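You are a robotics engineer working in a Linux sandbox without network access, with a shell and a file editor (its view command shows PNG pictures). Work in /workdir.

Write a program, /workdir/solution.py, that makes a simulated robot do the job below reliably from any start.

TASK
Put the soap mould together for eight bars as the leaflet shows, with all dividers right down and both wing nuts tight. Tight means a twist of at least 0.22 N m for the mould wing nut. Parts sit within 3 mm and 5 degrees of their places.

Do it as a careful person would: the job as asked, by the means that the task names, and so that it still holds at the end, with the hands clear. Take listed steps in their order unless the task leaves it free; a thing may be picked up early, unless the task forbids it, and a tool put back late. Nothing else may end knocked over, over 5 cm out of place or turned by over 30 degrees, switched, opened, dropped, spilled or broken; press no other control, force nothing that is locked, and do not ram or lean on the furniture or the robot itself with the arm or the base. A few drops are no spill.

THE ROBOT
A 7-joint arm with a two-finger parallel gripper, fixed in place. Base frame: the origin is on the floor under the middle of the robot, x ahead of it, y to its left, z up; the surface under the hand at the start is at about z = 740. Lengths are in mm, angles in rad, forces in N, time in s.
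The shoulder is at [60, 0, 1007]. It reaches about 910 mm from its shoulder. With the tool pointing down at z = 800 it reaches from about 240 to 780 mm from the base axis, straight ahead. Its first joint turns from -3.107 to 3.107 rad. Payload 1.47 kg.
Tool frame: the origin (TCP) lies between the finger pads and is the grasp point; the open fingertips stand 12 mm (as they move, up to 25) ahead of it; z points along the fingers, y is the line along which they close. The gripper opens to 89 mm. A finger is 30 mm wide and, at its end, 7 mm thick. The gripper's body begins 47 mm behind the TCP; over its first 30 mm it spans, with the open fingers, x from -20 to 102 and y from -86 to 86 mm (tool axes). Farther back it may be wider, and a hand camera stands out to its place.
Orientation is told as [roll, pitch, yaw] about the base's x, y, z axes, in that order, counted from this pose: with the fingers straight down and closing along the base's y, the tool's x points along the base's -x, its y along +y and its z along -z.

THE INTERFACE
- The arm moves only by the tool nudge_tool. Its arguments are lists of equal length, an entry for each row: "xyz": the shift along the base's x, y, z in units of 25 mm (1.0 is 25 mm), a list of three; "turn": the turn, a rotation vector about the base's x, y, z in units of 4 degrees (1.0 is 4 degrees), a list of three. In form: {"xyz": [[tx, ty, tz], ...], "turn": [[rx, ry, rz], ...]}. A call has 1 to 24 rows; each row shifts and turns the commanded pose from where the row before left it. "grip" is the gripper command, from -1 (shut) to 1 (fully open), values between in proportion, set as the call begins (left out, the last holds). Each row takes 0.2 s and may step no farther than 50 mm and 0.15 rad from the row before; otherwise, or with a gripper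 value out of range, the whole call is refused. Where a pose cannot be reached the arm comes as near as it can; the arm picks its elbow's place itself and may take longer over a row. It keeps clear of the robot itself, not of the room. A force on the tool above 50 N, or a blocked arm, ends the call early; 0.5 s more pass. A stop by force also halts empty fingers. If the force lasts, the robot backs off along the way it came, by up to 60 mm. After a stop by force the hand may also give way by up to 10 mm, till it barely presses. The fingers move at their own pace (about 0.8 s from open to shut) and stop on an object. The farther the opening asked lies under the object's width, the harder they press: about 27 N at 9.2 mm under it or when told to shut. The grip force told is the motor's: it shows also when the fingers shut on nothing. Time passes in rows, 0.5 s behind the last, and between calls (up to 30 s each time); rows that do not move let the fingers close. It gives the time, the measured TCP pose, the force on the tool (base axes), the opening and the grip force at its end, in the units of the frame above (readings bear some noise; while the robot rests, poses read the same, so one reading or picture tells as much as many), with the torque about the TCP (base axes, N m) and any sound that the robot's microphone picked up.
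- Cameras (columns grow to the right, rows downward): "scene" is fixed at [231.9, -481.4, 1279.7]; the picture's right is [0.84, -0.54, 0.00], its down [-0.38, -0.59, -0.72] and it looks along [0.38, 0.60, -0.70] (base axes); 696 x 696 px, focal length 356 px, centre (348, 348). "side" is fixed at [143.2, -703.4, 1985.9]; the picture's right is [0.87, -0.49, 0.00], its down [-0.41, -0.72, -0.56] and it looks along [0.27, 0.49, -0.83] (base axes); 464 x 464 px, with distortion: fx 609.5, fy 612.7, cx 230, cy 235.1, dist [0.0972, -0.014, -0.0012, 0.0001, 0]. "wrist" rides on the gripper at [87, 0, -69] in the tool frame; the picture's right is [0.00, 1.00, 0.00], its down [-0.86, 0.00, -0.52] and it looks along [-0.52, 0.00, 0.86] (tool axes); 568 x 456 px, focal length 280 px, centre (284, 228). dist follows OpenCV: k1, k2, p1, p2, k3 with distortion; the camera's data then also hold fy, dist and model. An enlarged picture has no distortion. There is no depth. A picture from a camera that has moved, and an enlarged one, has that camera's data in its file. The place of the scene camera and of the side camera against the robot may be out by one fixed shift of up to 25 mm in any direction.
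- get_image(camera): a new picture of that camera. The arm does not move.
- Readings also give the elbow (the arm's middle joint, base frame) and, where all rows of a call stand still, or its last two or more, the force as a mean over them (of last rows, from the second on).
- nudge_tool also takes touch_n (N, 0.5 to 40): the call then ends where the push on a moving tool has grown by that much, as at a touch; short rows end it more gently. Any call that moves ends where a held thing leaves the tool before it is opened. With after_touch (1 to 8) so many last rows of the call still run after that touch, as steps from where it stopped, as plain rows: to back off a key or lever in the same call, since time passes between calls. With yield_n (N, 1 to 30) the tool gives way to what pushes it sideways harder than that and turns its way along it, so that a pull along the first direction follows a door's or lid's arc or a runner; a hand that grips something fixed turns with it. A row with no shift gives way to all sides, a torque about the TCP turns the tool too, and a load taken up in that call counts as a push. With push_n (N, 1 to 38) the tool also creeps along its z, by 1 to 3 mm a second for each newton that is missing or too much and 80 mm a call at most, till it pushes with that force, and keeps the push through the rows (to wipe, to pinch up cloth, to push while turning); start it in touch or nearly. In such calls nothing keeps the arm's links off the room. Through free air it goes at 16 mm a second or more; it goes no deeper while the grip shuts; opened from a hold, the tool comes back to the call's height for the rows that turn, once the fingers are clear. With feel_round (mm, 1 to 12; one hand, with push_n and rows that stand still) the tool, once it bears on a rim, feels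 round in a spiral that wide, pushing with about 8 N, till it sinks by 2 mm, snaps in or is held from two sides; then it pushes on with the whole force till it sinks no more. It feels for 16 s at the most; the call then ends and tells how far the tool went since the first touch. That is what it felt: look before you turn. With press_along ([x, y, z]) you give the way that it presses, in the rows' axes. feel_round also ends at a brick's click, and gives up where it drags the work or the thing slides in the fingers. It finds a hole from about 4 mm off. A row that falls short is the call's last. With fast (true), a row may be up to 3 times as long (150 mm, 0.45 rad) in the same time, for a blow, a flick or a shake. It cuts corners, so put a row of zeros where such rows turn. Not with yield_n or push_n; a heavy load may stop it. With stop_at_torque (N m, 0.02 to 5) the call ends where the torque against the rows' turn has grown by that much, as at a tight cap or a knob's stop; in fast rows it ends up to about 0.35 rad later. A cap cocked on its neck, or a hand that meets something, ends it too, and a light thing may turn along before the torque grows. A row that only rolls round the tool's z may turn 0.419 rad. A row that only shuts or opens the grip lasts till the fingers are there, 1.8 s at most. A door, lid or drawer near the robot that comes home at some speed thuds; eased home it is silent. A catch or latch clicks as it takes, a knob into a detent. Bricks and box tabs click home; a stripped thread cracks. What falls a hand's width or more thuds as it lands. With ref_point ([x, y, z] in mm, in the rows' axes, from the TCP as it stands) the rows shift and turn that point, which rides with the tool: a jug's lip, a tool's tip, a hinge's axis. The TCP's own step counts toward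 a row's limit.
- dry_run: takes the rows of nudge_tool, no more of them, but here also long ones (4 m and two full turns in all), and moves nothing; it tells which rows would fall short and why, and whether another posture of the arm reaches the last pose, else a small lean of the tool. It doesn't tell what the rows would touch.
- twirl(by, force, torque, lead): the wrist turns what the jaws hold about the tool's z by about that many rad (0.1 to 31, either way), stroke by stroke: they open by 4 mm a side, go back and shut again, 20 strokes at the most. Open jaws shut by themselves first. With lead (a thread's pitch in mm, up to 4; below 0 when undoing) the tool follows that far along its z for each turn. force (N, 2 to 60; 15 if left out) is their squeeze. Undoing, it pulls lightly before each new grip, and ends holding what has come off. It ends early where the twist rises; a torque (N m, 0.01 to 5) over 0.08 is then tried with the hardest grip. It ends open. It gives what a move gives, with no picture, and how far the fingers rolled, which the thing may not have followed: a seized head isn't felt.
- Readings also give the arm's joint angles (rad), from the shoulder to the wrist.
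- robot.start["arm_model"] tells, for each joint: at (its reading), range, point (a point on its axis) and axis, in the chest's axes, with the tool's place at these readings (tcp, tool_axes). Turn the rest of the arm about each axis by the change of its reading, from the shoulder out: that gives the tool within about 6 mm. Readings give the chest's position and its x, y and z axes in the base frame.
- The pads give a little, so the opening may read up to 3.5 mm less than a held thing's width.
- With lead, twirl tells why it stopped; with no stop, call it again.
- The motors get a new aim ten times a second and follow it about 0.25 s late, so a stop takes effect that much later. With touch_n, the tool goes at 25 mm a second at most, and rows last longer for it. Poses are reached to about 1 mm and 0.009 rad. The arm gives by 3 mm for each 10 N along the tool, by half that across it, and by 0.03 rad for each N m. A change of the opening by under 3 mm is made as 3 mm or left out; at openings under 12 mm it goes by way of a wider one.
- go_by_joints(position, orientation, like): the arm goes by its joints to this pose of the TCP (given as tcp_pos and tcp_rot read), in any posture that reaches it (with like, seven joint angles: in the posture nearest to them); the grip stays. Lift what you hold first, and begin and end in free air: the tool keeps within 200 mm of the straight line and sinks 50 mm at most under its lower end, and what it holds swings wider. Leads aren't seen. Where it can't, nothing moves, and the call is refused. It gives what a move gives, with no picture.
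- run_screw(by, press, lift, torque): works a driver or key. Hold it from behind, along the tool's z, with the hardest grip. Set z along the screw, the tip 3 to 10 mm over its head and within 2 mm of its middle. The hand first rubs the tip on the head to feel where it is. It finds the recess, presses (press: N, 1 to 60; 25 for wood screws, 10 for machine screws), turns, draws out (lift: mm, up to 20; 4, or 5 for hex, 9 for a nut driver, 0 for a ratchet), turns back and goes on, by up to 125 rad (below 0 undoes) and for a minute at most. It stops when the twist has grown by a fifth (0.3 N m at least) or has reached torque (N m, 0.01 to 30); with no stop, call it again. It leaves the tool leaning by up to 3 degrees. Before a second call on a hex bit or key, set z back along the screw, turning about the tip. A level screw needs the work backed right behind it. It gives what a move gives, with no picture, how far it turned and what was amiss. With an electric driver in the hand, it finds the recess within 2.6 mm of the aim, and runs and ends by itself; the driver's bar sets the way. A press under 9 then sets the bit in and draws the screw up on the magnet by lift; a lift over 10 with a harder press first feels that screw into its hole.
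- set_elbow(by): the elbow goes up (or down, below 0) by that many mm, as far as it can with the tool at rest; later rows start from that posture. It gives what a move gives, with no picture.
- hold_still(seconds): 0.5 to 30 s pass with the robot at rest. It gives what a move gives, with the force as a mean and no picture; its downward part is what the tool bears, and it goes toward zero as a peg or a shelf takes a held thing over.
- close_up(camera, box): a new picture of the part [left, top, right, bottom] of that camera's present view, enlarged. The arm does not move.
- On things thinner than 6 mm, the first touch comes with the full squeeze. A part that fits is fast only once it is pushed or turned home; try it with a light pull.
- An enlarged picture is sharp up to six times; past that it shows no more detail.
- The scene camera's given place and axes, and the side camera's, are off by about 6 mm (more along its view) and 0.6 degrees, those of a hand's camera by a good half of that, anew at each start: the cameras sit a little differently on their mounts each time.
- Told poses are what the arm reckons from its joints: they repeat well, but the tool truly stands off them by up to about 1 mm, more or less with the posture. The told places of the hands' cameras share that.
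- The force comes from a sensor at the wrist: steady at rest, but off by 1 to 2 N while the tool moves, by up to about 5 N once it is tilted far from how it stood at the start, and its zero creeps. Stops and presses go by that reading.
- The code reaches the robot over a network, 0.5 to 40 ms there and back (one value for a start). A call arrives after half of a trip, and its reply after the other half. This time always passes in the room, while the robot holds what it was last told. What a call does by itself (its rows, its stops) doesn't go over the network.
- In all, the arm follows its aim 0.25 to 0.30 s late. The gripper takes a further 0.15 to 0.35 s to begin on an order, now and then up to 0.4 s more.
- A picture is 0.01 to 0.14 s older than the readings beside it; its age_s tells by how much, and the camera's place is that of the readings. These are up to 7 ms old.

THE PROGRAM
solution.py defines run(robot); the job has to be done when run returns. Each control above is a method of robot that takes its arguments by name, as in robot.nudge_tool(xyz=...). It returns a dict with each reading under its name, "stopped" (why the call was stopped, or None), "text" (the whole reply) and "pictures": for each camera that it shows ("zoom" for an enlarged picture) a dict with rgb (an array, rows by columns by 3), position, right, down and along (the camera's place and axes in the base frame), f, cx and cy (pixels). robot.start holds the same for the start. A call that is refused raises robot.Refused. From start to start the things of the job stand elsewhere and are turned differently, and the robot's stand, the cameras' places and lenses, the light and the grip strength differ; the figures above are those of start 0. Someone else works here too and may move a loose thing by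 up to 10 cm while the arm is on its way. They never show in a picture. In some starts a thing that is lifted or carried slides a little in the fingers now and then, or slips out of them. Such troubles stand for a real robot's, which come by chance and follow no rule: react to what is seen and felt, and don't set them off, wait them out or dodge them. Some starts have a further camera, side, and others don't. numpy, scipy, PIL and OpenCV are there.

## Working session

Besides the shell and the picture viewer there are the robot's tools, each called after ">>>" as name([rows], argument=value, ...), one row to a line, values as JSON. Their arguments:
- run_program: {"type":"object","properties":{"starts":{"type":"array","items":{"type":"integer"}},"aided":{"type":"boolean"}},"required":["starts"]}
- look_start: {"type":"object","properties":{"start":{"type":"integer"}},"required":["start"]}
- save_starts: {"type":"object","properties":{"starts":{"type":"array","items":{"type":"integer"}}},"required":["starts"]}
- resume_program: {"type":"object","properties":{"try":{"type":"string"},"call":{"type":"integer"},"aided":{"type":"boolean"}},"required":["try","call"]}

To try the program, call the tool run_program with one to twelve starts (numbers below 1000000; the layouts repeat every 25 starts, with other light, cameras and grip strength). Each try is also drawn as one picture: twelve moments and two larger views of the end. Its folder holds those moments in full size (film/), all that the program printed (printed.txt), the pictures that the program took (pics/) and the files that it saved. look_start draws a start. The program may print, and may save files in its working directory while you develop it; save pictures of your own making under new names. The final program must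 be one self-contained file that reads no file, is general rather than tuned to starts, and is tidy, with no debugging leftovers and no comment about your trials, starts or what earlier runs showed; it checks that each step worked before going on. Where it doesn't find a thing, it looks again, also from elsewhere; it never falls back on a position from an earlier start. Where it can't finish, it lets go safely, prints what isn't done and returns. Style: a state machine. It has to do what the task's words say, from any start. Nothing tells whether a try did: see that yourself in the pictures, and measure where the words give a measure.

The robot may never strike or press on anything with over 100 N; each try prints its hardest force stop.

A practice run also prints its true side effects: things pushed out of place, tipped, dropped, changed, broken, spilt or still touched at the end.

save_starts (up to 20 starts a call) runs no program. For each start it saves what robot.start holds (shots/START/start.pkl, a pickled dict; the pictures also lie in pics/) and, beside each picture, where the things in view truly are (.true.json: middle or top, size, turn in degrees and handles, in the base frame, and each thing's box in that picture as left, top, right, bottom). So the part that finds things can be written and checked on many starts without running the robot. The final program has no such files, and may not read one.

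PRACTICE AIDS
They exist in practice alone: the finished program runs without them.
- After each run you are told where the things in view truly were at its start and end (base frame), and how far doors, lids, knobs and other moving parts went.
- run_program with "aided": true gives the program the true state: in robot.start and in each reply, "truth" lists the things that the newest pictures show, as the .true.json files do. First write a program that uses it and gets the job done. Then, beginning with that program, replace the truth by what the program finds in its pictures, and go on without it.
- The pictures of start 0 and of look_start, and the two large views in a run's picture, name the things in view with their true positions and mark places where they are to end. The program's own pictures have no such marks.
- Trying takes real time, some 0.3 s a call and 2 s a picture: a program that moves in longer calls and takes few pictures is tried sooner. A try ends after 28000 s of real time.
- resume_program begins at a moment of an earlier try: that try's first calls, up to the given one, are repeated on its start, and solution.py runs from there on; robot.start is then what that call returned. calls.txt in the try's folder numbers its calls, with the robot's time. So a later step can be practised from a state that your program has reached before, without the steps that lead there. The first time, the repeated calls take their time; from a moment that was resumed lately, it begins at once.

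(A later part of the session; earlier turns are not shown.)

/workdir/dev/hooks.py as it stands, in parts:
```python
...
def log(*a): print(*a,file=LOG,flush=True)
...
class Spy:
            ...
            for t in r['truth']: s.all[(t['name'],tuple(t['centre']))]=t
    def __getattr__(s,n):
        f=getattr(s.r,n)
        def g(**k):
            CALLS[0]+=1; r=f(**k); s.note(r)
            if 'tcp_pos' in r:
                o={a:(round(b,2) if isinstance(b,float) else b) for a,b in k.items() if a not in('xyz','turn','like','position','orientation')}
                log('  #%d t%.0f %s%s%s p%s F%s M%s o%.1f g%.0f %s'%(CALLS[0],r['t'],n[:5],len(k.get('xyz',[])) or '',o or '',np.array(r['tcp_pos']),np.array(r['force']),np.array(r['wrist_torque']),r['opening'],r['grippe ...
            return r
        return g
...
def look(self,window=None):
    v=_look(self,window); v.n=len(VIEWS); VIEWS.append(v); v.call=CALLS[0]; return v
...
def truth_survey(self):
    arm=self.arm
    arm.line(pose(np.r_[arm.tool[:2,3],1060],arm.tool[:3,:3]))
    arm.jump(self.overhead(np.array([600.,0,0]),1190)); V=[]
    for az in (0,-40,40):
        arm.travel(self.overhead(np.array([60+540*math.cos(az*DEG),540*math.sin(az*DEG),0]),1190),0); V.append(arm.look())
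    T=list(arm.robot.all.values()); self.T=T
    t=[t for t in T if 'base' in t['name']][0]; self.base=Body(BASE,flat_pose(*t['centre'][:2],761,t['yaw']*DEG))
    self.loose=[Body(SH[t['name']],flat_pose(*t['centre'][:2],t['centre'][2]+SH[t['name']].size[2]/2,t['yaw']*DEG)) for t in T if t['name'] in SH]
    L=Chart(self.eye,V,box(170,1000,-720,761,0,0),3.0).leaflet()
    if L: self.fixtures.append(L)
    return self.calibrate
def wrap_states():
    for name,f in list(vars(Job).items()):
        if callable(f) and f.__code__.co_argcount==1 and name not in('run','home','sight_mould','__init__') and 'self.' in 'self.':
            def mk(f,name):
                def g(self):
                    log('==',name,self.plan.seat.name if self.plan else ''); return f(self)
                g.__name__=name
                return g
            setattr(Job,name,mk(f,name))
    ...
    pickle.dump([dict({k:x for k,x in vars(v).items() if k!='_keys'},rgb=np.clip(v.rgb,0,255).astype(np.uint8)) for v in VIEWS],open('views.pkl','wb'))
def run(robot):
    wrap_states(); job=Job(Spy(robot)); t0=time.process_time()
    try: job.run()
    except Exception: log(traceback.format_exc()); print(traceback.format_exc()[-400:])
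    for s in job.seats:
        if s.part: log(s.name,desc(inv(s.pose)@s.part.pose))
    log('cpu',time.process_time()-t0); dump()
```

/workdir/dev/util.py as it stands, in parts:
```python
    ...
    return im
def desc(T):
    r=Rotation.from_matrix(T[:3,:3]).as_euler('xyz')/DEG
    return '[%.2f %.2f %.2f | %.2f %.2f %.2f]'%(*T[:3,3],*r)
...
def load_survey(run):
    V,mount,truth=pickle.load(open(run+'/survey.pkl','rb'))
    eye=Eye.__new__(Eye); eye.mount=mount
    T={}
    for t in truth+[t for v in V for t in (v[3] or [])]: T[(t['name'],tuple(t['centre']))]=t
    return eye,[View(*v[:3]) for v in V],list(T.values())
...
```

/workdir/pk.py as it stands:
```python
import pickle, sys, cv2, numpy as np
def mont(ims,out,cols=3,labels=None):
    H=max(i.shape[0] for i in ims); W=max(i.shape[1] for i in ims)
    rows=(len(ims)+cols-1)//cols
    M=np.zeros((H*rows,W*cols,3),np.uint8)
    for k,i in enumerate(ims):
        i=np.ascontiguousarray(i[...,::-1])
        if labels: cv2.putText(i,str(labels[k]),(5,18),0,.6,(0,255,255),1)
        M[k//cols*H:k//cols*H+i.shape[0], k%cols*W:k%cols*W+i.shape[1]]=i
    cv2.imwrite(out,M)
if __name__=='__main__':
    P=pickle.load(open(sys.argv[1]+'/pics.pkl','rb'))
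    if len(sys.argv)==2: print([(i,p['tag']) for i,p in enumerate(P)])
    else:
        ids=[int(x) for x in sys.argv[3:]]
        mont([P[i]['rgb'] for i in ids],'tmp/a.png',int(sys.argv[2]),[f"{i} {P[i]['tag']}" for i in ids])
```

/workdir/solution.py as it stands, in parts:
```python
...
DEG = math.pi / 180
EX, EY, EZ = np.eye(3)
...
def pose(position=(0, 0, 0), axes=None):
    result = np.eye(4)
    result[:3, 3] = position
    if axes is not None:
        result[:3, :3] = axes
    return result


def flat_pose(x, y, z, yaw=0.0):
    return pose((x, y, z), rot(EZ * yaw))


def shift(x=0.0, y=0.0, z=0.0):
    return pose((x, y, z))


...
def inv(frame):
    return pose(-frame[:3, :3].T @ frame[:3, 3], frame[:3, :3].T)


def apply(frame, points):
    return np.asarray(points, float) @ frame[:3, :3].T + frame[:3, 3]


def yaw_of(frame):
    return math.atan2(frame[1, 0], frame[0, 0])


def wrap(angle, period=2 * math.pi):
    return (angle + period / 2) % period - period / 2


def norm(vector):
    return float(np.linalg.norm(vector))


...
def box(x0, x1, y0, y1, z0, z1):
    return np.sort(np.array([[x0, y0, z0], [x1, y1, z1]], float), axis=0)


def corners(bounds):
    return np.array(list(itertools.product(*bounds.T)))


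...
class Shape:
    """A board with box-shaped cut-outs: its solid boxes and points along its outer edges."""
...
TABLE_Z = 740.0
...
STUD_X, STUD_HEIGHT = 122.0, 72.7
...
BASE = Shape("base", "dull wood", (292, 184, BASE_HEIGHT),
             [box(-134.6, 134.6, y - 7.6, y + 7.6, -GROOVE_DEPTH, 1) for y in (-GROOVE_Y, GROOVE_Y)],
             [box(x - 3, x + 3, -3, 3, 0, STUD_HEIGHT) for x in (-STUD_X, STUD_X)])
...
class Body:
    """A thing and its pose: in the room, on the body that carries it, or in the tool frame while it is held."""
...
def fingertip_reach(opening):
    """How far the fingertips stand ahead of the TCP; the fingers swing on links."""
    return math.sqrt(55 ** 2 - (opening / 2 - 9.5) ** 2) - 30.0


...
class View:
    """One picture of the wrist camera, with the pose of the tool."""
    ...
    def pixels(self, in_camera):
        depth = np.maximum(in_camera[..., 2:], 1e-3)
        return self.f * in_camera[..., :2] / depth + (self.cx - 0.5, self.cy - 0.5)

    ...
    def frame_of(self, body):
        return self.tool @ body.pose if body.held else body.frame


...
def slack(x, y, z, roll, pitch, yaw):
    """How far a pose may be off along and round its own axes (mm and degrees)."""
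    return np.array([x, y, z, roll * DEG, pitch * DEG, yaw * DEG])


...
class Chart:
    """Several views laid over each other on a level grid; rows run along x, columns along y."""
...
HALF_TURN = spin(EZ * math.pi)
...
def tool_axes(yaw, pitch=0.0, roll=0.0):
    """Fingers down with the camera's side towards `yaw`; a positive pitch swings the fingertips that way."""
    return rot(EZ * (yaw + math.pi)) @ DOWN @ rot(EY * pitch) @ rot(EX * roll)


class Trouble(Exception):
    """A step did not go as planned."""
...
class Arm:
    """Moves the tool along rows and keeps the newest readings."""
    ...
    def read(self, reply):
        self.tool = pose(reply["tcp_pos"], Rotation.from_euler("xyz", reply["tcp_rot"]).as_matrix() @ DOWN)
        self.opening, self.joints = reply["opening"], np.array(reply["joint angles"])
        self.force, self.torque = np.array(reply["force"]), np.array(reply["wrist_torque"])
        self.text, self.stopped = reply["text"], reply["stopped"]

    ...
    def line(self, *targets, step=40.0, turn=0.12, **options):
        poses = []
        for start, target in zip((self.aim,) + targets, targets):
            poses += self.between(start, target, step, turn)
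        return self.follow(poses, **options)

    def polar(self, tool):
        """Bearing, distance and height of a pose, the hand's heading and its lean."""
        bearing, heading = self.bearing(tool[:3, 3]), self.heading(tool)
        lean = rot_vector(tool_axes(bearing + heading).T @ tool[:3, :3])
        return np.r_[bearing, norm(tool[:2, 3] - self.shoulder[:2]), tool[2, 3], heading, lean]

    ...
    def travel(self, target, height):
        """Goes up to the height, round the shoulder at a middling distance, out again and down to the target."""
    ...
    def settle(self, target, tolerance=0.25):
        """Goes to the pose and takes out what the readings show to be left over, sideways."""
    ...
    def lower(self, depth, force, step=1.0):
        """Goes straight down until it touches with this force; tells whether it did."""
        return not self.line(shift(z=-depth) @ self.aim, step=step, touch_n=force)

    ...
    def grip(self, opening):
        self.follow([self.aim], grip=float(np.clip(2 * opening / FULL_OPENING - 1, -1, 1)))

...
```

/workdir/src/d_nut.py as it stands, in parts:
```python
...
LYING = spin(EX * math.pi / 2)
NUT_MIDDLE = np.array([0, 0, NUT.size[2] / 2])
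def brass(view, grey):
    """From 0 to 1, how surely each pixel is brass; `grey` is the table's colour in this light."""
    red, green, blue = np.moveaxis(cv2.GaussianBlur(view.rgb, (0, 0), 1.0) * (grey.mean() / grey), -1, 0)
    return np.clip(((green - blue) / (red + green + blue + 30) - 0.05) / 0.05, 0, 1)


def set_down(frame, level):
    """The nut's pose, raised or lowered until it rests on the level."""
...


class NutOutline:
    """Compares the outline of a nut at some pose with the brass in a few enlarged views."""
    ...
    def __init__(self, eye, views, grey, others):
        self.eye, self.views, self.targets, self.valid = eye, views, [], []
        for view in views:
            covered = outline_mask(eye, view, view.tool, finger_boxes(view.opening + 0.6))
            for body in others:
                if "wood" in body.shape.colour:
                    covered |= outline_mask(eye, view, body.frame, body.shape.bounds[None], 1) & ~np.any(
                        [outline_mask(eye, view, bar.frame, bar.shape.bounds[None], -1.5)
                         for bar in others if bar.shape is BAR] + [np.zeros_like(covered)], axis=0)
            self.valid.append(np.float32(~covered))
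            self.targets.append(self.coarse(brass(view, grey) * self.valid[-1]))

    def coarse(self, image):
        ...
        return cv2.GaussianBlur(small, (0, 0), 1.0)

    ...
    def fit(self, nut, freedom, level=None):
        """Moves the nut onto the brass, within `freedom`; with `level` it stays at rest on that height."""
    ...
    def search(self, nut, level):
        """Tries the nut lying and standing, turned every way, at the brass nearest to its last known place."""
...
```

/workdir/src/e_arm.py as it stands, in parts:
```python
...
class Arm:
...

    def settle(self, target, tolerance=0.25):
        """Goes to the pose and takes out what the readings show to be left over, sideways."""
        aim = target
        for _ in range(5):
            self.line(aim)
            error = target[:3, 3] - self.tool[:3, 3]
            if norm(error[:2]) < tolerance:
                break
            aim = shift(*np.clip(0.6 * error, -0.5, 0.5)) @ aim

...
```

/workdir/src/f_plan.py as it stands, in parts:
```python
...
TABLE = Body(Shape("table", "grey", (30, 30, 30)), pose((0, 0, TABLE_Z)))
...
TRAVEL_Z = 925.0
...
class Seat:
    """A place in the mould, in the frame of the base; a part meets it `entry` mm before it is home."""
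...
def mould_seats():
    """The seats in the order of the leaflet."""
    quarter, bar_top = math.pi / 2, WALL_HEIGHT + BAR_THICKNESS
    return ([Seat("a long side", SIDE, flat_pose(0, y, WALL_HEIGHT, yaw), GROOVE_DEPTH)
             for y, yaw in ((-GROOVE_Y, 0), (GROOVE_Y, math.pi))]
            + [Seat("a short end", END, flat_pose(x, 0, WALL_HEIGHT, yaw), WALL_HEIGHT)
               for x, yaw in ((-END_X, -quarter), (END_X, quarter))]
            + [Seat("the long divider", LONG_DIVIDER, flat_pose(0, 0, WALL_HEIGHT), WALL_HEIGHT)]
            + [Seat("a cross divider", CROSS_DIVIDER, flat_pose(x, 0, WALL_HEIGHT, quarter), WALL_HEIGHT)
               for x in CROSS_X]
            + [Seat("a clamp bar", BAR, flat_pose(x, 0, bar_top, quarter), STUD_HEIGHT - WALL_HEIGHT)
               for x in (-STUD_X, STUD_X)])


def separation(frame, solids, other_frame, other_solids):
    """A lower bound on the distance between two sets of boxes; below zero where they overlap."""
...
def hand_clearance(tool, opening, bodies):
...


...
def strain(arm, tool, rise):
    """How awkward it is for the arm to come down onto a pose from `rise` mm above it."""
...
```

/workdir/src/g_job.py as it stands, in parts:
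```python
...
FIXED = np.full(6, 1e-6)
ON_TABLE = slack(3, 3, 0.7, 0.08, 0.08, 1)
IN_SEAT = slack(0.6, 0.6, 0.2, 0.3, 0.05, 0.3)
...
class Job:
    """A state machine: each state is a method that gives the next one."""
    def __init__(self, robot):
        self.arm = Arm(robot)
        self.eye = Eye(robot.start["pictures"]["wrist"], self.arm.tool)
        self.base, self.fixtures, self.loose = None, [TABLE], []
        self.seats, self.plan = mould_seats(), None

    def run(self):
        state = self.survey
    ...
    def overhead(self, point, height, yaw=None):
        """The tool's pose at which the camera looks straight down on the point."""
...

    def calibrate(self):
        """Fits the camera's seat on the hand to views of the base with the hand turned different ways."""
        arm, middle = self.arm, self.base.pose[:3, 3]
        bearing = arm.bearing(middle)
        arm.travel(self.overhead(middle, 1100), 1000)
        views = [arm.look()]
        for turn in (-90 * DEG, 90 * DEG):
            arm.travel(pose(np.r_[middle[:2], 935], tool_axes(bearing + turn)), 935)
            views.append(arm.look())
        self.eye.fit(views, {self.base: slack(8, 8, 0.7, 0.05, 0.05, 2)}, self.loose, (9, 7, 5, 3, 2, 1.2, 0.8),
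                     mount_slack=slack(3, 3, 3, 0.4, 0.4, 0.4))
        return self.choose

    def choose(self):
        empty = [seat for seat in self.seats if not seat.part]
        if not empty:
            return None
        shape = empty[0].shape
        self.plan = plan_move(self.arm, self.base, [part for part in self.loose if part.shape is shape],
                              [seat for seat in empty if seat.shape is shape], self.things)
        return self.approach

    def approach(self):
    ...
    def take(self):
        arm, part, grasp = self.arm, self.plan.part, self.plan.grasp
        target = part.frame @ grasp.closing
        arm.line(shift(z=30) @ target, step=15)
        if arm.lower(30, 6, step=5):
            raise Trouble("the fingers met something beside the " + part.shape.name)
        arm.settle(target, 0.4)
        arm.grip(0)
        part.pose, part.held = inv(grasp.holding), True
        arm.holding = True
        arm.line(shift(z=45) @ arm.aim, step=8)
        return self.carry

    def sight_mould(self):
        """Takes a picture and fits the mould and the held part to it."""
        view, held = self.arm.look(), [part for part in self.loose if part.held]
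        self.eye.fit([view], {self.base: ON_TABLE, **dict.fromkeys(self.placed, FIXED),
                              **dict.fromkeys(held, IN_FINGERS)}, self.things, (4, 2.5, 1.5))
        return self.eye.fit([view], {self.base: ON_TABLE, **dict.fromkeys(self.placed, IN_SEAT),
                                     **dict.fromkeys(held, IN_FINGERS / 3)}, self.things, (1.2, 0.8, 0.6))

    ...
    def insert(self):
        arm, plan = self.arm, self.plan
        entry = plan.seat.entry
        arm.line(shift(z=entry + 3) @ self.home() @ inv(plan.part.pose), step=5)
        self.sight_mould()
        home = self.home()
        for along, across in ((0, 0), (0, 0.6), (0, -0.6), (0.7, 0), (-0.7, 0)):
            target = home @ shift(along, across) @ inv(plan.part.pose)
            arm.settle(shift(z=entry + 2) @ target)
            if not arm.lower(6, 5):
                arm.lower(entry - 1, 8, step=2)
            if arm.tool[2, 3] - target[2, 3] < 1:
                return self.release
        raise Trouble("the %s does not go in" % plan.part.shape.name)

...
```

View /workdir/tmp/a.png

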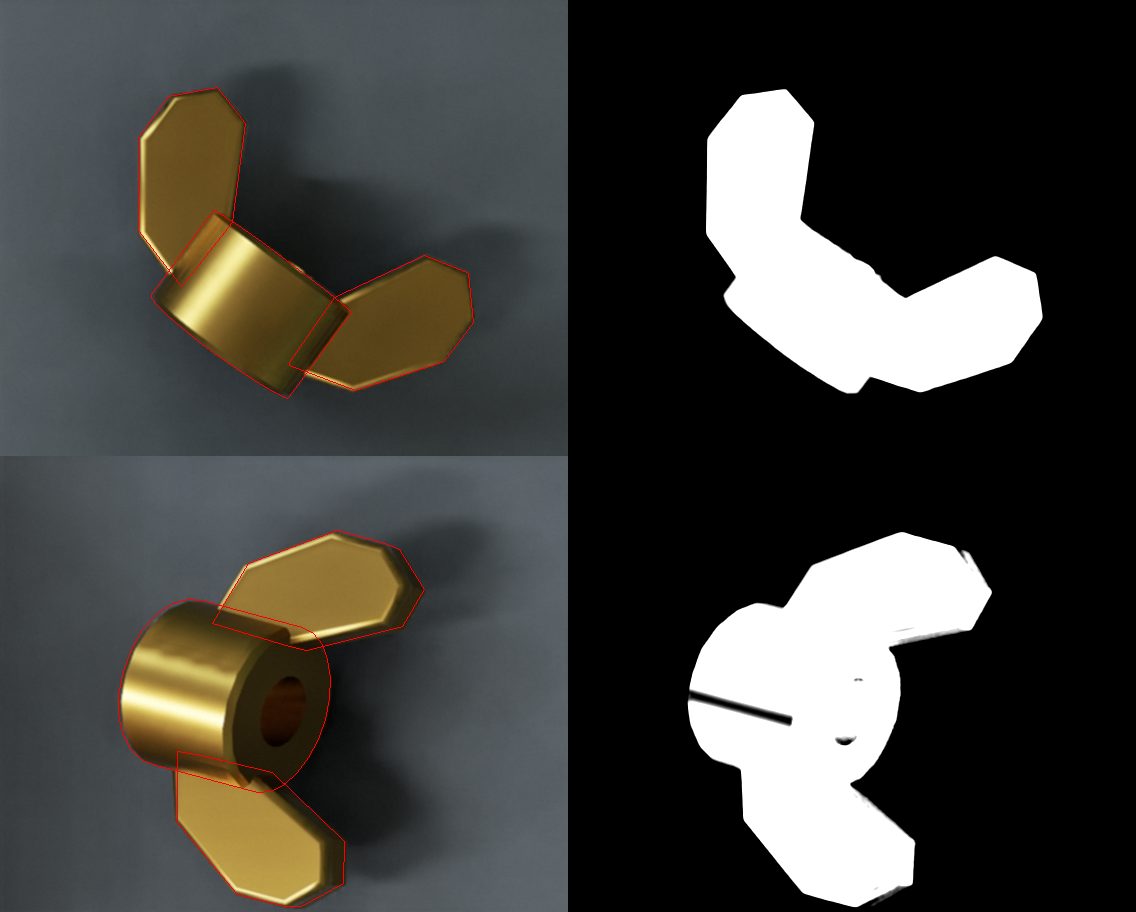

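```bash
cd /workdir && python3 - <<'E'
def sub(f,a,b,c=1):
    s=open(f).read(); assert a in s,(f,a); open(f,'w').write(s.replace(a,b) if c==0 else s.replace(a,b,c))
sub('src/d_nut.py','''            self.valid.append(np.float32(~covered))
            self.targets.append(self.coarse(brass(view, grey) * self.valid[-1]))
''','''            metal = brass(view, grey)
            glare = (metal < 0.9) & (view.rgb[..., 1] > 215)
            self.valid.append(np.float32(~covered & ~glare))
            self.targets.append(self.coarse(metal * self.valid[-1]))
''')
s=open('src/f_plan.py').read()
s+='''STAND_UP_PITCH = 63 * DEG


@dataclass
class NutGrasp:
    """How a nut is taken, and what for: "screw" it on, "stand" it up or "shift" it to a free spot."""
    tool: np.ndarray
    width: float
    purpose: str

    @property
    def opening(self):
        return self.width + 10


def stands(frame):
    return frame[2, 2] > math.cos(12 * DEG)


def nut_grasps(frame):
    """Ways to take a nut from where it rests, with their cost."""
    level = apply(frame, np.concatenate(NUT_PIECES))[:, 2].min()
    if stands(frame):
        holds = [(EY, 5.0, 2 * HUB_RADIUS), (EX, TIP_HEIGHT, WING_SPAN)]
    else:
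        holds = [(EZ, NUT_MIDDLE[2], NUT.size[2])] + [(EX, TIP_HEIGHT, WING_SPAN)] * (abs(frame[2, 0]) < 0.2)
    for (across, height, width), flip, pitch, roll, aside in itertools.product(
            holds, (-1, 1), (0, -3, -10, 10, -20, 20, -30, 30), (0, -7, 7), (0, -7, 7)):
        closing, point = frame[:3, :3] @ across, apply(frame, (0, 0, height))
        axes = tool_axes(math.atan2(closing[1], closing[0]) + flip * math.pi / 2, pitch * DEG, roll * DEG)
        purpose, cost = "shift", 6 + abs(aside)
        if across is EY and pitch == roll == aside == 0:
            purpose, cost = "screw", 0
        elif across is EX and aside < 0 and -10 <= pitch <= 0 and axes[:, 0] @ frame[:3, 2] > 0.9:
            purpose, cost = "stand", 0
        tool = pose(point - axes @ (aside, 0, fingertip_reach(width)), axes)
        lowest = apply(tool, corners(box(-15.5, 15.5, -width / 2 - 12, width / 2 + 12, 0, fingertip_reach(width))))
        depth = (lowest[:, 2].min() - level - 1.0) / -axes[2, 2]
        if depth > 2.5:
            yield cost + abs(pitch + 2) / 6 + abs(roll) / 4, NutGrasp(tool @ shift(z=depth), width, purpose)


def plan_nut_grasp(arm, nut, things):
    around = [thing for thing in things if thing not in (nut, TABLE)]
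    options = [(cost + strain(arm, grasp.tool, 40), grasp) for cost, grasp in nut_grasps(nut.pose)]
    for cost, grasp in sorted(options, key=lambda option: option[0]):
        if cost < math.inf and min(hand_clearance(shift(z=rise) @ grasp.tool, grasp.opening, around)
                                   for rise in (0, 30)) > 1.5:
            return grasp
    return None


def plan_nut_rest(arm, nut, purpose, things):
    """The tool's pose that sets the held nut down on a free spot: tipped up onto its hub, or level."""
    around = [thing for thing in things if thing not in (nut, TABLE)]
    here, options = arm.aim @ nut.pose, []
    for bearing, distance, turn in itertools.product(np.arange(-50, 51, 5) * DEG, (440, 500, 560), (0, -1.5, 1.5)):
        spot = arm.shoulder + distance * np.array([math.cos(bearing), math.sin(bearing), 0])
        if purpose == "stand":
            rest = pose(spot, tool_axes(bearing, STAND_UP_PITCH) @ nut.pose[:3, :3])
        elif here[2, 2] > 0.7:
            rest = flat_pose(*spot, bearing + turn)
        else:
            rest = flat_pose(*spot, bearing + turn + math.pi / 2) @ LYING @ (HALF_TURN if here[2, 1] < 0 else np.eye(4))
        tool = set_down(rest, TABLE_Z) @ inv(nut.pose)
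        room = min(hand_clearance(tool, 60, around),
                   *(separation(tool @ nut.pose, NUT.solids, thing.frame, thing.shape.solids) - 30 for thing in around))
        if room > 10:
            options.append((strain(arm, tool, 40) + abs(turn) + norm(spot[:2] - here[:2, 3]) / 200
                            + max(0, 60 - room) / 10, tool))
    cost, tool = min(options, key=lambda option: option[0], default=(math.inf, None))
    return tool if cost < math.inf else None


'''
open('src/f_plan.py','w').write(s)
sub('src/f_plan.py','''               for x in (-STUD_X, STUD_X)])
''','''               for x in (-STUD_X, STUD_X)]
            + [Seat("a wing nut", NUT, flat_pose(x, 0, bar_top), STUD_HEIGHT - bar_top) for x in (-STUD_X, STUD_X)])
''')
sub('src/g_job.py','''        shape = empty[0].shape
''','''        shape = empty[0].shape
        if shape is NUT:
            self.nut, self.seat = next(part for part in self.loose if part.shape is NUT), empty[0]
            return self.study_nut
''')
sub('src/g_job.py','''self.arm.look(), [part for part in self.loose if part.held]
        self.eye.fit([view], {self.base: ON_TABLE, **dict.fromkeys(self.placed, FIXED),''','''self.arm.look(), [part for part in self.loose if part.held and part.shape is not NUT]
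        placed = [part for part in self.placed if part.shape is not NUT]
        self.eye.fit([view], {self.base: ON_TABLE, **dict.fromkeys(placed, FIXED),''')
sub('src/g_job.py','dict.fromkeys(self.placed, IN_SEAT)','dict.fromkeys(placed, IN_SEAT)')
sub('src/g_job.py','''        views = [arm.look()]
''','''        views = [arm.look()]
''')
sub('src/g_job.py','''

def run(robot):''','''
    # -- the wing nuts

    def close_view(self, nut, span=64):
        """An enlarged picture round the nut, some `span` mm high."""
        eye, arm = self.eye, self.arm
        frame = arm.tool @ nut.pose if nut.held else nut.frame
        point = apply(inv(arm.tool @ eye.mount) @ frame, NUT_MIDDLE)
        half = min(max(span * self.lens.f / point[2], self.lens.height / 6), self.lens.height) / 2
        half = np.array([half * self.lens.width / self.lens.height, half])
        middle = np.clip(self.lens.pixels(point), half, (self.lens.width, self.lens.height) - half)
        return arm.look(np.r_[middle - half, middle + half])

    def outline(self, views):
        return NutOutline(self.eye, views, self.grey, self.things)

    def study_nut(self):
        arm, nut = self.arm, self.nut
        arm.grip(50)
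        arm.travel(self.overhead(apply(nut.pose, NUT_MIDDLE), TABLE_Z + 200), TRAVEL_Z)
        above = self.close_view(nut, 90)
        self.outline([above]).search(nut, TABLE_Z)
        grasp = plan_nut_grasp(arm, nut, self.things)
        arm.travel(shift(z=40) @ grasp.tool, TABLE_Z + 130)
        self.outline([above, self.close_view(nut)]).fit(nut, slack(3, 3, 3, 10, 10, 10), TABLE_Z)
        self.nut_grasp = plan_nut_grasp(arm, nut, self.things)
        return self.take_nut

    def take_nut(self):
        arm, nut, grasp = self.arm, self.nut, self.nut_grasp
        arm.grip(grasp.opening)
        arm.travel(shift(z=24) @ grasp.tool, TABLE_Z + 60)
        if arm.lower(22, 5, step=3):
            raise Trouble("the fingers met something beside the wing nut")
        arm.settle(grasp.tool, 0.4)
        arm.grip(0)
        nut.pose, nut.held, arm.holding = inv(arm.tool) @ nut.pose, True, True
        arm.line(shift(z=30) @ arm.aim, step=8)
        self.outline([self.close_view(nut)]).fit(nut, slack(2, 2, 2, 8, 8, 8))
        return self.carry_nut if grasp.purpose == "screw" else self.put_nut_down

    def put_nut_down(self):
        arm, nut, grasp = self.arm, self.nut, self.nut_grasp
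        target = plan_nut_rest(arm, nut, grasp.purpose, self.things)
        arm.travel(shift(z=12) @ target, TRAVEL_Z)
        self.outline([self.close_view(nut)]).fit(nut, slack(2, 2, 2, 8, 8, 8))
        arm.line(shift(z=8) @ arm.aim)
        arm.lower(apply(arm.aim @ nut.pose, np.concatenate(NUT_PIECES))[:, 2].min() - TABLE_Z - 4, 4, step=3)
        arm.lower(6, 3, step=0.6)
        nut.pose, nut.held, arm.holding = arm.tool @ nut.pose, False, False
        arm.grip(grasp.opening + 4)
        arm.line(shift(z=50) @ arm.aim, step=10)
        return self.study_nut

    def stud_hold(self, heading):
        """The tool's pose that holds the nut upright on the tip of the stud."""
        top = apply(self.base.pose @ self.seat.pose, (0, 0, self.seat.entry))
        axes = tool_axes(self.arm.bearing(top) + heading)
        return pose(top - axes @ self.nut.pose[:3, 3], axes)

    def carry_nut(self):
        arm, nut = self.arm, self.nut
        stud = (self.base.pose @ self.seat.pose)[:3, 3]
        heading = wrap(yaw_of(self.base.pose) - arm.bearing(stud), math.pi) + math.pi / 2
        arm.travel(shift(z=5) @ self.stud_hold(heading), TRAVEL_Z)
        self.sight_mould()
        self.outline([self.close_view(nut)]).fit(nut, slack(1, 0.3, 1, 1, 3, 3))
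        arm.settle(shift(z=2) @ self.stud_hold(heading))
        return self.start_nut


def run(robot):''')
sub('src/g_job.py','''        self.seats, self.plan = mould_seats(), None
''','''        self.seats, self.plan = mould_seats(), None
        self.lens = View(robot.start["pictures"]["wrist"], self.arm.tool, self.arm.opening)
''')
sub('dev/hooks.py','''    L=Chart(''','''    self.grey=np.median(V[1].rgb.reshape(-1,3),axis=0)
    self.loose+=[Body(NUT,pose(np.array(t['centre'])-NUT_MIDDLE)) for t in T if 'nut' in t['name']]
    c=np.mean([t['centre'] for t in T if 'cross' in t['name']],axis=0); self.fixtures.append(Body(Shape('rack','red',(96,220,32)),pose((c[0],c[1],772))))
    c=[t['centre'] for t in T if 'long div' in t['name']][0]; self.fixtures.append(Body(Shape('rack','red',(140,170,32)),pose((c[0],c[1],772))))
    L=Chart(''')
s=open('dev/hooks.py').read()
s=s[:s.index('def wrap_states')]+'''for _n in ('fit','search'):
    def _mk(f,n):
        def g(self,nut,*a):
            self.depth=getattr(self,'depth',0)+1; r=f(self,nut,*a); self.depth-=1
            if not self.depth:
                log('  nut',n,[v.n for v in self.views],'%.2f'%r,desc(nut.pose),'held' if nut.held else '')
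                for v in self.views: v.bodies=[('wing nut',v.frame_of(nut).copy())]; v.mount=self.eye.mount.copy()
            return r
        return g
    setattr(NutOutline,_n,_mk(getattr(NutOutline,_n),_n))
G=globals()
class Pk(pickle.Pickler):
    def persistent_id(s,o):
        if isinstance(o,Spy): return 'ROBOT'
        if isinstance(o,(Shape,Body,type)):
            for k,v in G.items():
                if v is o and (not isinstance(o,type) or o.__module__==Spy.__module__): return k
class Un(pickle.Unpickler):
    def persistent_load(s,k): return s.robot if k=='ROBOT' else G[k]
STATES=[]
def wrap_states():
    import inspect,re
    src=open(__file__).read() if '__file__' in G else open('solution.py').read()
    names=set(re.findall(r'(?:return|else|state =|state,) self\\.(\\w+)(?![\\w(.\\[])',src))
    for name,f in list(vars(Job).items()):
        if callable(f) and name in names:
            def mk(f,name):
                def g(self):
                    log('==',name,'#%d'%CALLS[0])
                    if name in CK: Pk(open('ck_%d_%s.pkl'%(CALLS[0],name),'wb')).dump(self)
                    return f(self)
                g.__name__=name
                return g
            setattr(Job,name,mk(f,name))
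CK=('choose','start_nut','study_nut','screw','carry_nut'); RESUME=None
def dump():
    def small(v):
        d={k:x for k,x in vars(v).items() if k not in('_keys','rgb')}; d['png']=cv2.imencode('.png',np.clip(v.rgb,0,255).astype(np.uint8))[1]; return d
    pickle.dump([small(v) for v in VIEWS],open('views.pkl','wb'))
def run(robot):
    wrap_states(); t0=time.process_time()
    if RESUME:
        u=Un(open(RESUME,'rb')); u.robot=Spy(robot); job=u.load(); n,st=RESUME.split('ck_')[-1][:-4].split('_',1); CALLS[0]=int(n); job.survey=getattr(job,st)
    else: job=Job(Spy(robot))
    try: job.run()
    except Exception: log(traceback.format_exc()); print(traceback.format_exc()[-400:])
    for s in job.seats:
        if s.part: log(s.name,desc(inv(s.pose)@s.part.pose))
    log('cpu',time.process_time()-t0); dump()
'''
s=s.replace('def desc(T)','G0=0\ndef desc(T)').replace("    def __getattr__(s,n):\n","    def __getattr__(s,n):\n        if n.startswith('__'): raise AttributeError(n)\n")
open('dev/hooks.py','w').write(s)
E
cat > dev/x5.py <<'E'
Job.survey=truth_survey
def start_nut(self):
    self.close_view(self.nut); return None
Job.start_nut=start_nut
_choose=Job.choose
E
./mk dev/x5.py; python3 - <<'E'
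exec(open('/workdir/dev/util.py').read())
st=pickle.load(open('shots/0/start.pkl','rb'))
class R: start=st
arm=Arm(R)
for s in range(12):
    eye,V,T=load_survey('runs/006_start%d'%s); t0=time.time(); out=[]
    t=[t for t in T if 'base' in t['name']][0]; base=Body(BASE,flat_pose(*t['centre'][:2],761,t['yaw']*DEG))
    c=np.mean([t['centre'] for t in T if 'cross' in t['name']],axis=0); rack=Body(Shape('rack','red',(96,220,32)),pose((c[0],c[1],772)))
    nuts=[Body(NUT,set_down(flat_pose(*t['centre'],t['yaw']*DEG)@(LYING if t['tilt'] else np.eye(4))@shift(*-NUT_MIDDLE),740)) for t in T if 'nut' in t['name']]
    for n in nuts:
        th=[TABLE,base,rack]+nuts; g=plan_nut_grasp(arm,n,th)
        if g is None: out.append(None); continue
        arm.aim=g.tool; keep=n.pose; n.pose=inv(g.tool)@n.pose; r=plan_nut_rest(arm,n,g.purpose,th); n.pose=keep
        out.append((g.purpose,g.width,(arm.polar(g.tool)[3:6]/DEG).round(),r[:3,3].round()))
    print(s,'%.1f'%(time.time()-t0),out)
E
```

```text
Traceback (most recent call last):
  File "<stdin>", line 11, in <module>
  File "<string>", line 1039, in plan_nut_grasp
  File "<string>", line 1020, in nut_grasps
TypeError: can't multiply sequence by non-int of type 'numpy.bool'
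```

```bash
cd /workdir && python3 - <<'E'
s=open('src/f_plan.py').read()
s=s.replace('''        holds = [(EZ, NUT_MIDDLE[2], NUT.size[2])] + [(EX, TIP_HEIGHT, WING_SPAN)] * (abs(frame[2, 0]) < 0.2)
''','''        holds = [(EZ, NUT_MIDDLE[2], NUT.size[2])]
        if abs(frame[2, 0]) < 0.2:
            holds.append((EX, TIP_HEIGHT, WING_SPAN))
''')
open('src/f_plan.py','w').write(s)
E
cat > dev/t11.py <<'E'
exec(open('/workdir/dev/util.py').read())
st=pickle.load(open('shots/0/start.pkl','rb'))
class R: start=st
arm=Arm(R)
for s in range(12):
    eye,V,T=load_survey('runs/006_start%d'%s); t0=time.time(); out=[]
    t=[t for t in T if 'base' in t['name']][0]; base=Body(BASE,flat_pose(*t['centre'][:2],761,t['yaw']*DEG))
    c=np.mean([t['centre'] for t in T if 'cross' in t['name']],axis=0); rack=Body(Shape('rack','red',(96,220,32)),pose((c[0],c[1],772)))
    nuts=[Body(NUT,set_down(flat_pose(*t['centre'],t['yaw']*DEG)@(LYING if t['tilt'] else np.eye(4))@shift(*-NUT_MIDDLE),740)) for t in T if 'nut' in t['name']]
    for n in nuts:
        th=[TABLE,base,rack]+nuts; g=plan_nut_grasp(arm,n,th)
        if g is None: out.append(None); continue
        arm.aim=g.tool; keep=n.pose; n.pose=inv(g.tool)@n.pose; r=plan_nut_rest(arm,n,g.purpose,th); n.pose=keep
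        out.append((g.purpose,g.width,(arm.polar(g.tool)[3:6]/DEG).round(),None if r is None else r[:3,3].round()))
    print(s,'%.1f'%(time.time()-t0),out)
E
./mk dev/x5.py; python3 dev/t11.py
```

```text
0 0.2 [('stand', 34.0, array([ 8., -0., -3.]), array([ 376., -377.,  770.])), ('stand', 34.0, array([-66.,  -0.,  -3.]), array([ 376., -377.,  770.]))]
1 0.2 [('stand', 34.0, array([-33.,   0.,   0.]), array([ 366., -307.,  770.])), ('screw', 15.6, array([65.,  0.,  0.]), array([ 343., -337.,  766.]))]
2 0.2 [('stand', 34.0, array([-88.,   0.,  -3.]), array([ 337., -331.,  770.])), ('stand', 34.0, array([-100.,   -0.,   -3.]), array([ 365., -305.,  770.]))]
3 0.2 [('stand', 34.0, array([-71.,  -0.,  -3.]), array([ 415., -423.,  770.])), None]
4 0.2 [('stand', 34.0, array([-108.,    0.,   -3.]), array([ 337., -331.,  770.])), ('stand', 34.0, array([-45.,   0.,  -3.]), array([ 365., -305.,  770.]))]
5 0.2 [('stand', 34.0, array([135.,  -0.,  -3.]), array([391., 277., 770.])), ('stand', 34.0, array([-38.,   0.,  -3.]), array([391., 277., 770.]))]
6 0.2 [('stand', 34.0, array([104.,   0.,  -3.]), array([ 337., -331.,  770.])), ('stand', 34.0, array([-66.,   7.,   0.]), array([ 364., -304.,  771.]))]
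7 0.2 [('stand', 34.0, array([-66.,   0.,  -3.]), array([ 376., -377.,  770.])), ('stand', 34.0, array([88.,  0., -3.]), array([ 365., -305.,  770.]))]
8 0.2 [('stand', 34.0, array([-91.,   0.,  -3.]), array([ 391., -278.,  770.])), ('stand', 34.0, array([-156.,    0.,   -3.]), array([ 483., -355.,  770.]))]
9 0.2 [('stand', 34.0, array([-140.,   -0.,   -3.]), array([ 415., -423.,  770.])), ('stand', 34.0, array([-154.,    0.,   -3.]), array([ 391., -278.,  770.]))]
10 0.2 [('stand', 34.0, array([45., -0., -3.]), array([ 415., -423.,  770.])), ('stand', 34.0, array([61.,  0., -3.]), array([ 365., -305.,  770.]))]
11 0.2 [('stand', 34.0, array([-76.,   0.,  -3.]), array([ 365., -305.,  770.])), ('screw', 15.6, array([23.,  0.,  0.]), array([ 343., -337.,  766.]))]
```

>>> run_program(starts=[1], aided=true)

```text
start 1: the program ran to its end; ended at 50 s after 37 calls; force stops 0; side effects: none; picture: runs/008_start1/film.png
truly, at the start (base frame, mm): soap mould base middle [590.0, -1.0, 786.0], turned 30.0 degrees; long mould side middle [729.0, 339.0, 768.0], turned -100.0 degrees; long mould side middle [381.0, 279.0, 772.0], turned -152.0 degrees; short mould end middle [535.0, -187.0, 771.0], turned -180.0 degrees; short mould end middle [535.0, -363.0, 771.0], turned 0.0 degrees; long divider middle [535.0, 332.0, 771.0], turned -90.0 degrees; cross divider middle [535.0, -231.0, 771.0], turned 0.0 degrees; cross divider middle [535.0, -275.0, 771.0], turned 0.0 degrees; cross divider middle [535.0, -319.0, 771.0], turned 0.0 degrees; teal clamp bar middle [636.0, 307.0, 750.0], turned -93.0 degrees; teal clamp bar middle [708.0, -234.0, 750.0], turned -165.0 degrees; mould wing nut middle [530.0, -491.0, 748.0], turned 10.0 degrees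; mould wing nut middle [477.0, -424.0, 749.0], turned 20.0 degrees
truly, at the end (base frame, mm): soap mould base middle [590.0, -1.0, 786.0], turned 30.0 degrees; long mould side middle [729.0, 339.0, 768.0], turned -100.0 degrees; long mould side middle [410.0, 252.0, 751.0], turned -133.0 degrees; short mould end middle [535.0, -187.0, 771.0], turned -180.0 degrees; short mould end middle [535.0, -363.0, 771.0], turned 0.0 degrees; long divider middle [535.0, 332.0, 771.0], turned -90.0 degrees; cross divider middle [535.0, -231.0, 771.0], turned 0.0 degrees; cross divider middle [535.0, -275.0, 771.0], turned 0.0 degrees; cross divider middle [535.0, -319.0, 771.0], turned 0.0 degrees; teal clamp bar middle [636.0, 307.0, 750.0], turned -93.0 degrees; teal clamp bar middle [708.0, -234.0, 750.0], turned -165.0 degrees; mould wing nut middle [530.0, -491.0, 748.0], turned 10.0 degrees; mould wing nut middle [477.0, -424.0, 749.0], turned 20.0 degrees
lution.py", line 837, in travel
    if not self.line(*way, step=48, turn=0.145):
           ~~~~~~~~~^^^^^^^^^^^^^^^^^^^^^^^^^^^
  File "solution.py", line 804, in line
    return self.follow(poses, **options)
           ~~~~~~~~~~~^^^^^^^^^^^^^^^^^^
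  File "solution.py", line 790, in follow
    raise Slipped("the fingers have shut on nothing")
<run_path>.Slipped: the fingers have shut on nothing
```

```bash
cd /workdir; cat > lg <<'E'
#!/bin/sh
# lg RUN [from-pattern] : compact log
sed -e 's/stopped in row \([0-9]*\): the force on the tool changed.*/TOUCH\1/' -e "s/{'touch_n': /{t/" -e 's/  */ /g' -e 's/\[ /[/g' -e 's/ \]/]/g' -e 's/-0\. /0 /g' -e 's/ 0\. / 0 /g' $1/log.txt | cut -c1-${W:-260}
E
chmod +x lg; ./lg runs/008_start1 | awk '/study_nut/{p=1} p' | head -90; ./lg runs/008_start1 | grep -cE "\{t5"; ls runs/008_start1
```

```text
0
calls.txt
ck_22_choose.pkl
film
film.png
log.txt
pics
printed.txt
solution.py
views.pkl
```

```bash
cd /workdir && ./lg runs/008_start1 | sed -n '24,50p'; tail -5 runs/008_start1/calls.txt
```

```text
 #25 t38 set_e{'by': 100} p[380. 278.8 924.7] F[-0.1 -0.1 0.1] M[0.02 -0.02 0.] o27.5 g0 
 #26 t39 nudge4 p[379. 279.1 854.4] F[0. 0 0.] M[-0.01 0 0.] o27.5 g0 
 fit v[6] long side 176/179 d[1.05 -0.19 -0.7 0 1.1 -0.66]
== take #27
 #28 t40 nudge2 p[378.6 278.6 833.4] F[0. 0 -0.1] M[-0.01 0 0.] o27.5 g0 
 #29 t42 nudge6{t6} p[378.9 278.4 803.6] F[-0.2 -0.2 0.] M[0.03 -0.03 0.] o27.5 g0 
 #30 t42 nudge1 p[379. 278.4 803.9] F[-0.3 -0.1 -0.1] M[0.02 -0.05 0.] o27.5 g0 
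 #31 t43 nudge1 p[379.4 279.2 804.] F[-0.2 -0.2 -0.2] M[0.03 -0.02 0.] o27.5 g0 
 #32 t44 nudge1 p[380.4 278.4 804.1] F[-0.2 -0.2 0.] M[0.02 -0.04 0.01] o27.5 g0 
 #33 t45 nudge1 p[380.4 278.5 804.1] F[-0.2 -0.2 -0.2] M[0.02 -0.03 0.] o27.5 g0 
 #34 t45 nudge1 p[378.8 278.4 804.] F[-0.1 -0.1 -0.2] M[0.01 -0.01 0.] o27.5 g0 
 #35 t47 nudge1{'grip': -1.0} p[378.9 278.3 803.9] F[0.2 -0.4 -0.2] M[0.01 -0.03 -0.01] o14.0 g28 
 #36 t48 nudge6 p[378.9 278.8 849.6] F[0. 0 -1.7] M[0. 0.01 0.] o14.0 g28 
== carry #36
 #37 t50 nudge11 p[453.3 218.5 924.] F[-0.4 -0.2 -0.5] M[0.02 -0.05 0.] o0.0 g22 stopped in row 6: the held thing left the tool; the commanded pose is now the measured one
Traceback (most recent call last):
 File "solution.py", line 1379, in run
 try: job.run()
 ~~~~~~~^^
 File "solution.py", line 1092, in run
 state = state()
 File "solution.py", line 1365, in g
 return f(self)
 File "solution.py", line 1176, in carry
 arm.travel(shift(z=plan.seat.entry + 12) @ self.home() @ inv(plan.part.pose), TRAVEL_Z)
 ~~~~~~~~~~^^^^^^^^^^^^^^^^^^^^^^^^^^^^^^^^^^^^^^^^^^^^^^^^^^^^^^^^^^^^^^^^^^^^^^^^^^^^^
 File "solution.py", line 837, in travel
33 44.6 s nudge_tool
34 45.3 s nudge_tool
35 46.6 s nudge_tool
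36 48.3 s nudge_tool
37 50.0 s nudge_tool
```

View /workdir/runs/008_start1/film.png

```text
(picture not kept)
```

```bash
cd /workdir && python3 - <<'E'
def sub(f,a,b,c=1):
    s=open(f).read(); assert a in s,(f,a); open(f,'w').write(s.replace(a,b) if c==0 else s.replace(a,b,c))
sub('src/g_job.py','''        arm.settle(target, 0.4)
        arm.grip(0)
        part.pose, part.held = inv(grasp.holding), True
''','''        arm.grip(0)
        part.pose, part.held = inv(grasp.holding) @ shift(z=target[2, 3] - arm.tool[2, 3]), True
''')
sub('src/g_job.py','target[2, 3] < 1:','target[2, 3] < 2:')
sub('src/g_job.py','''arm.lower(entry - 1, 8, step=2)''','''arm.lower(entry - 1, 8, step=2.4)''')
sub('src/e_arm.py','for _ in range(5):\n            self.line(aim)','for _ in range(3):\n            self.line(aim)')
sub('src/e_arm.py','tolerance=0.25','tolerance=0.4')
E
./mk dev/x5.py
```

```text
(no output)
```

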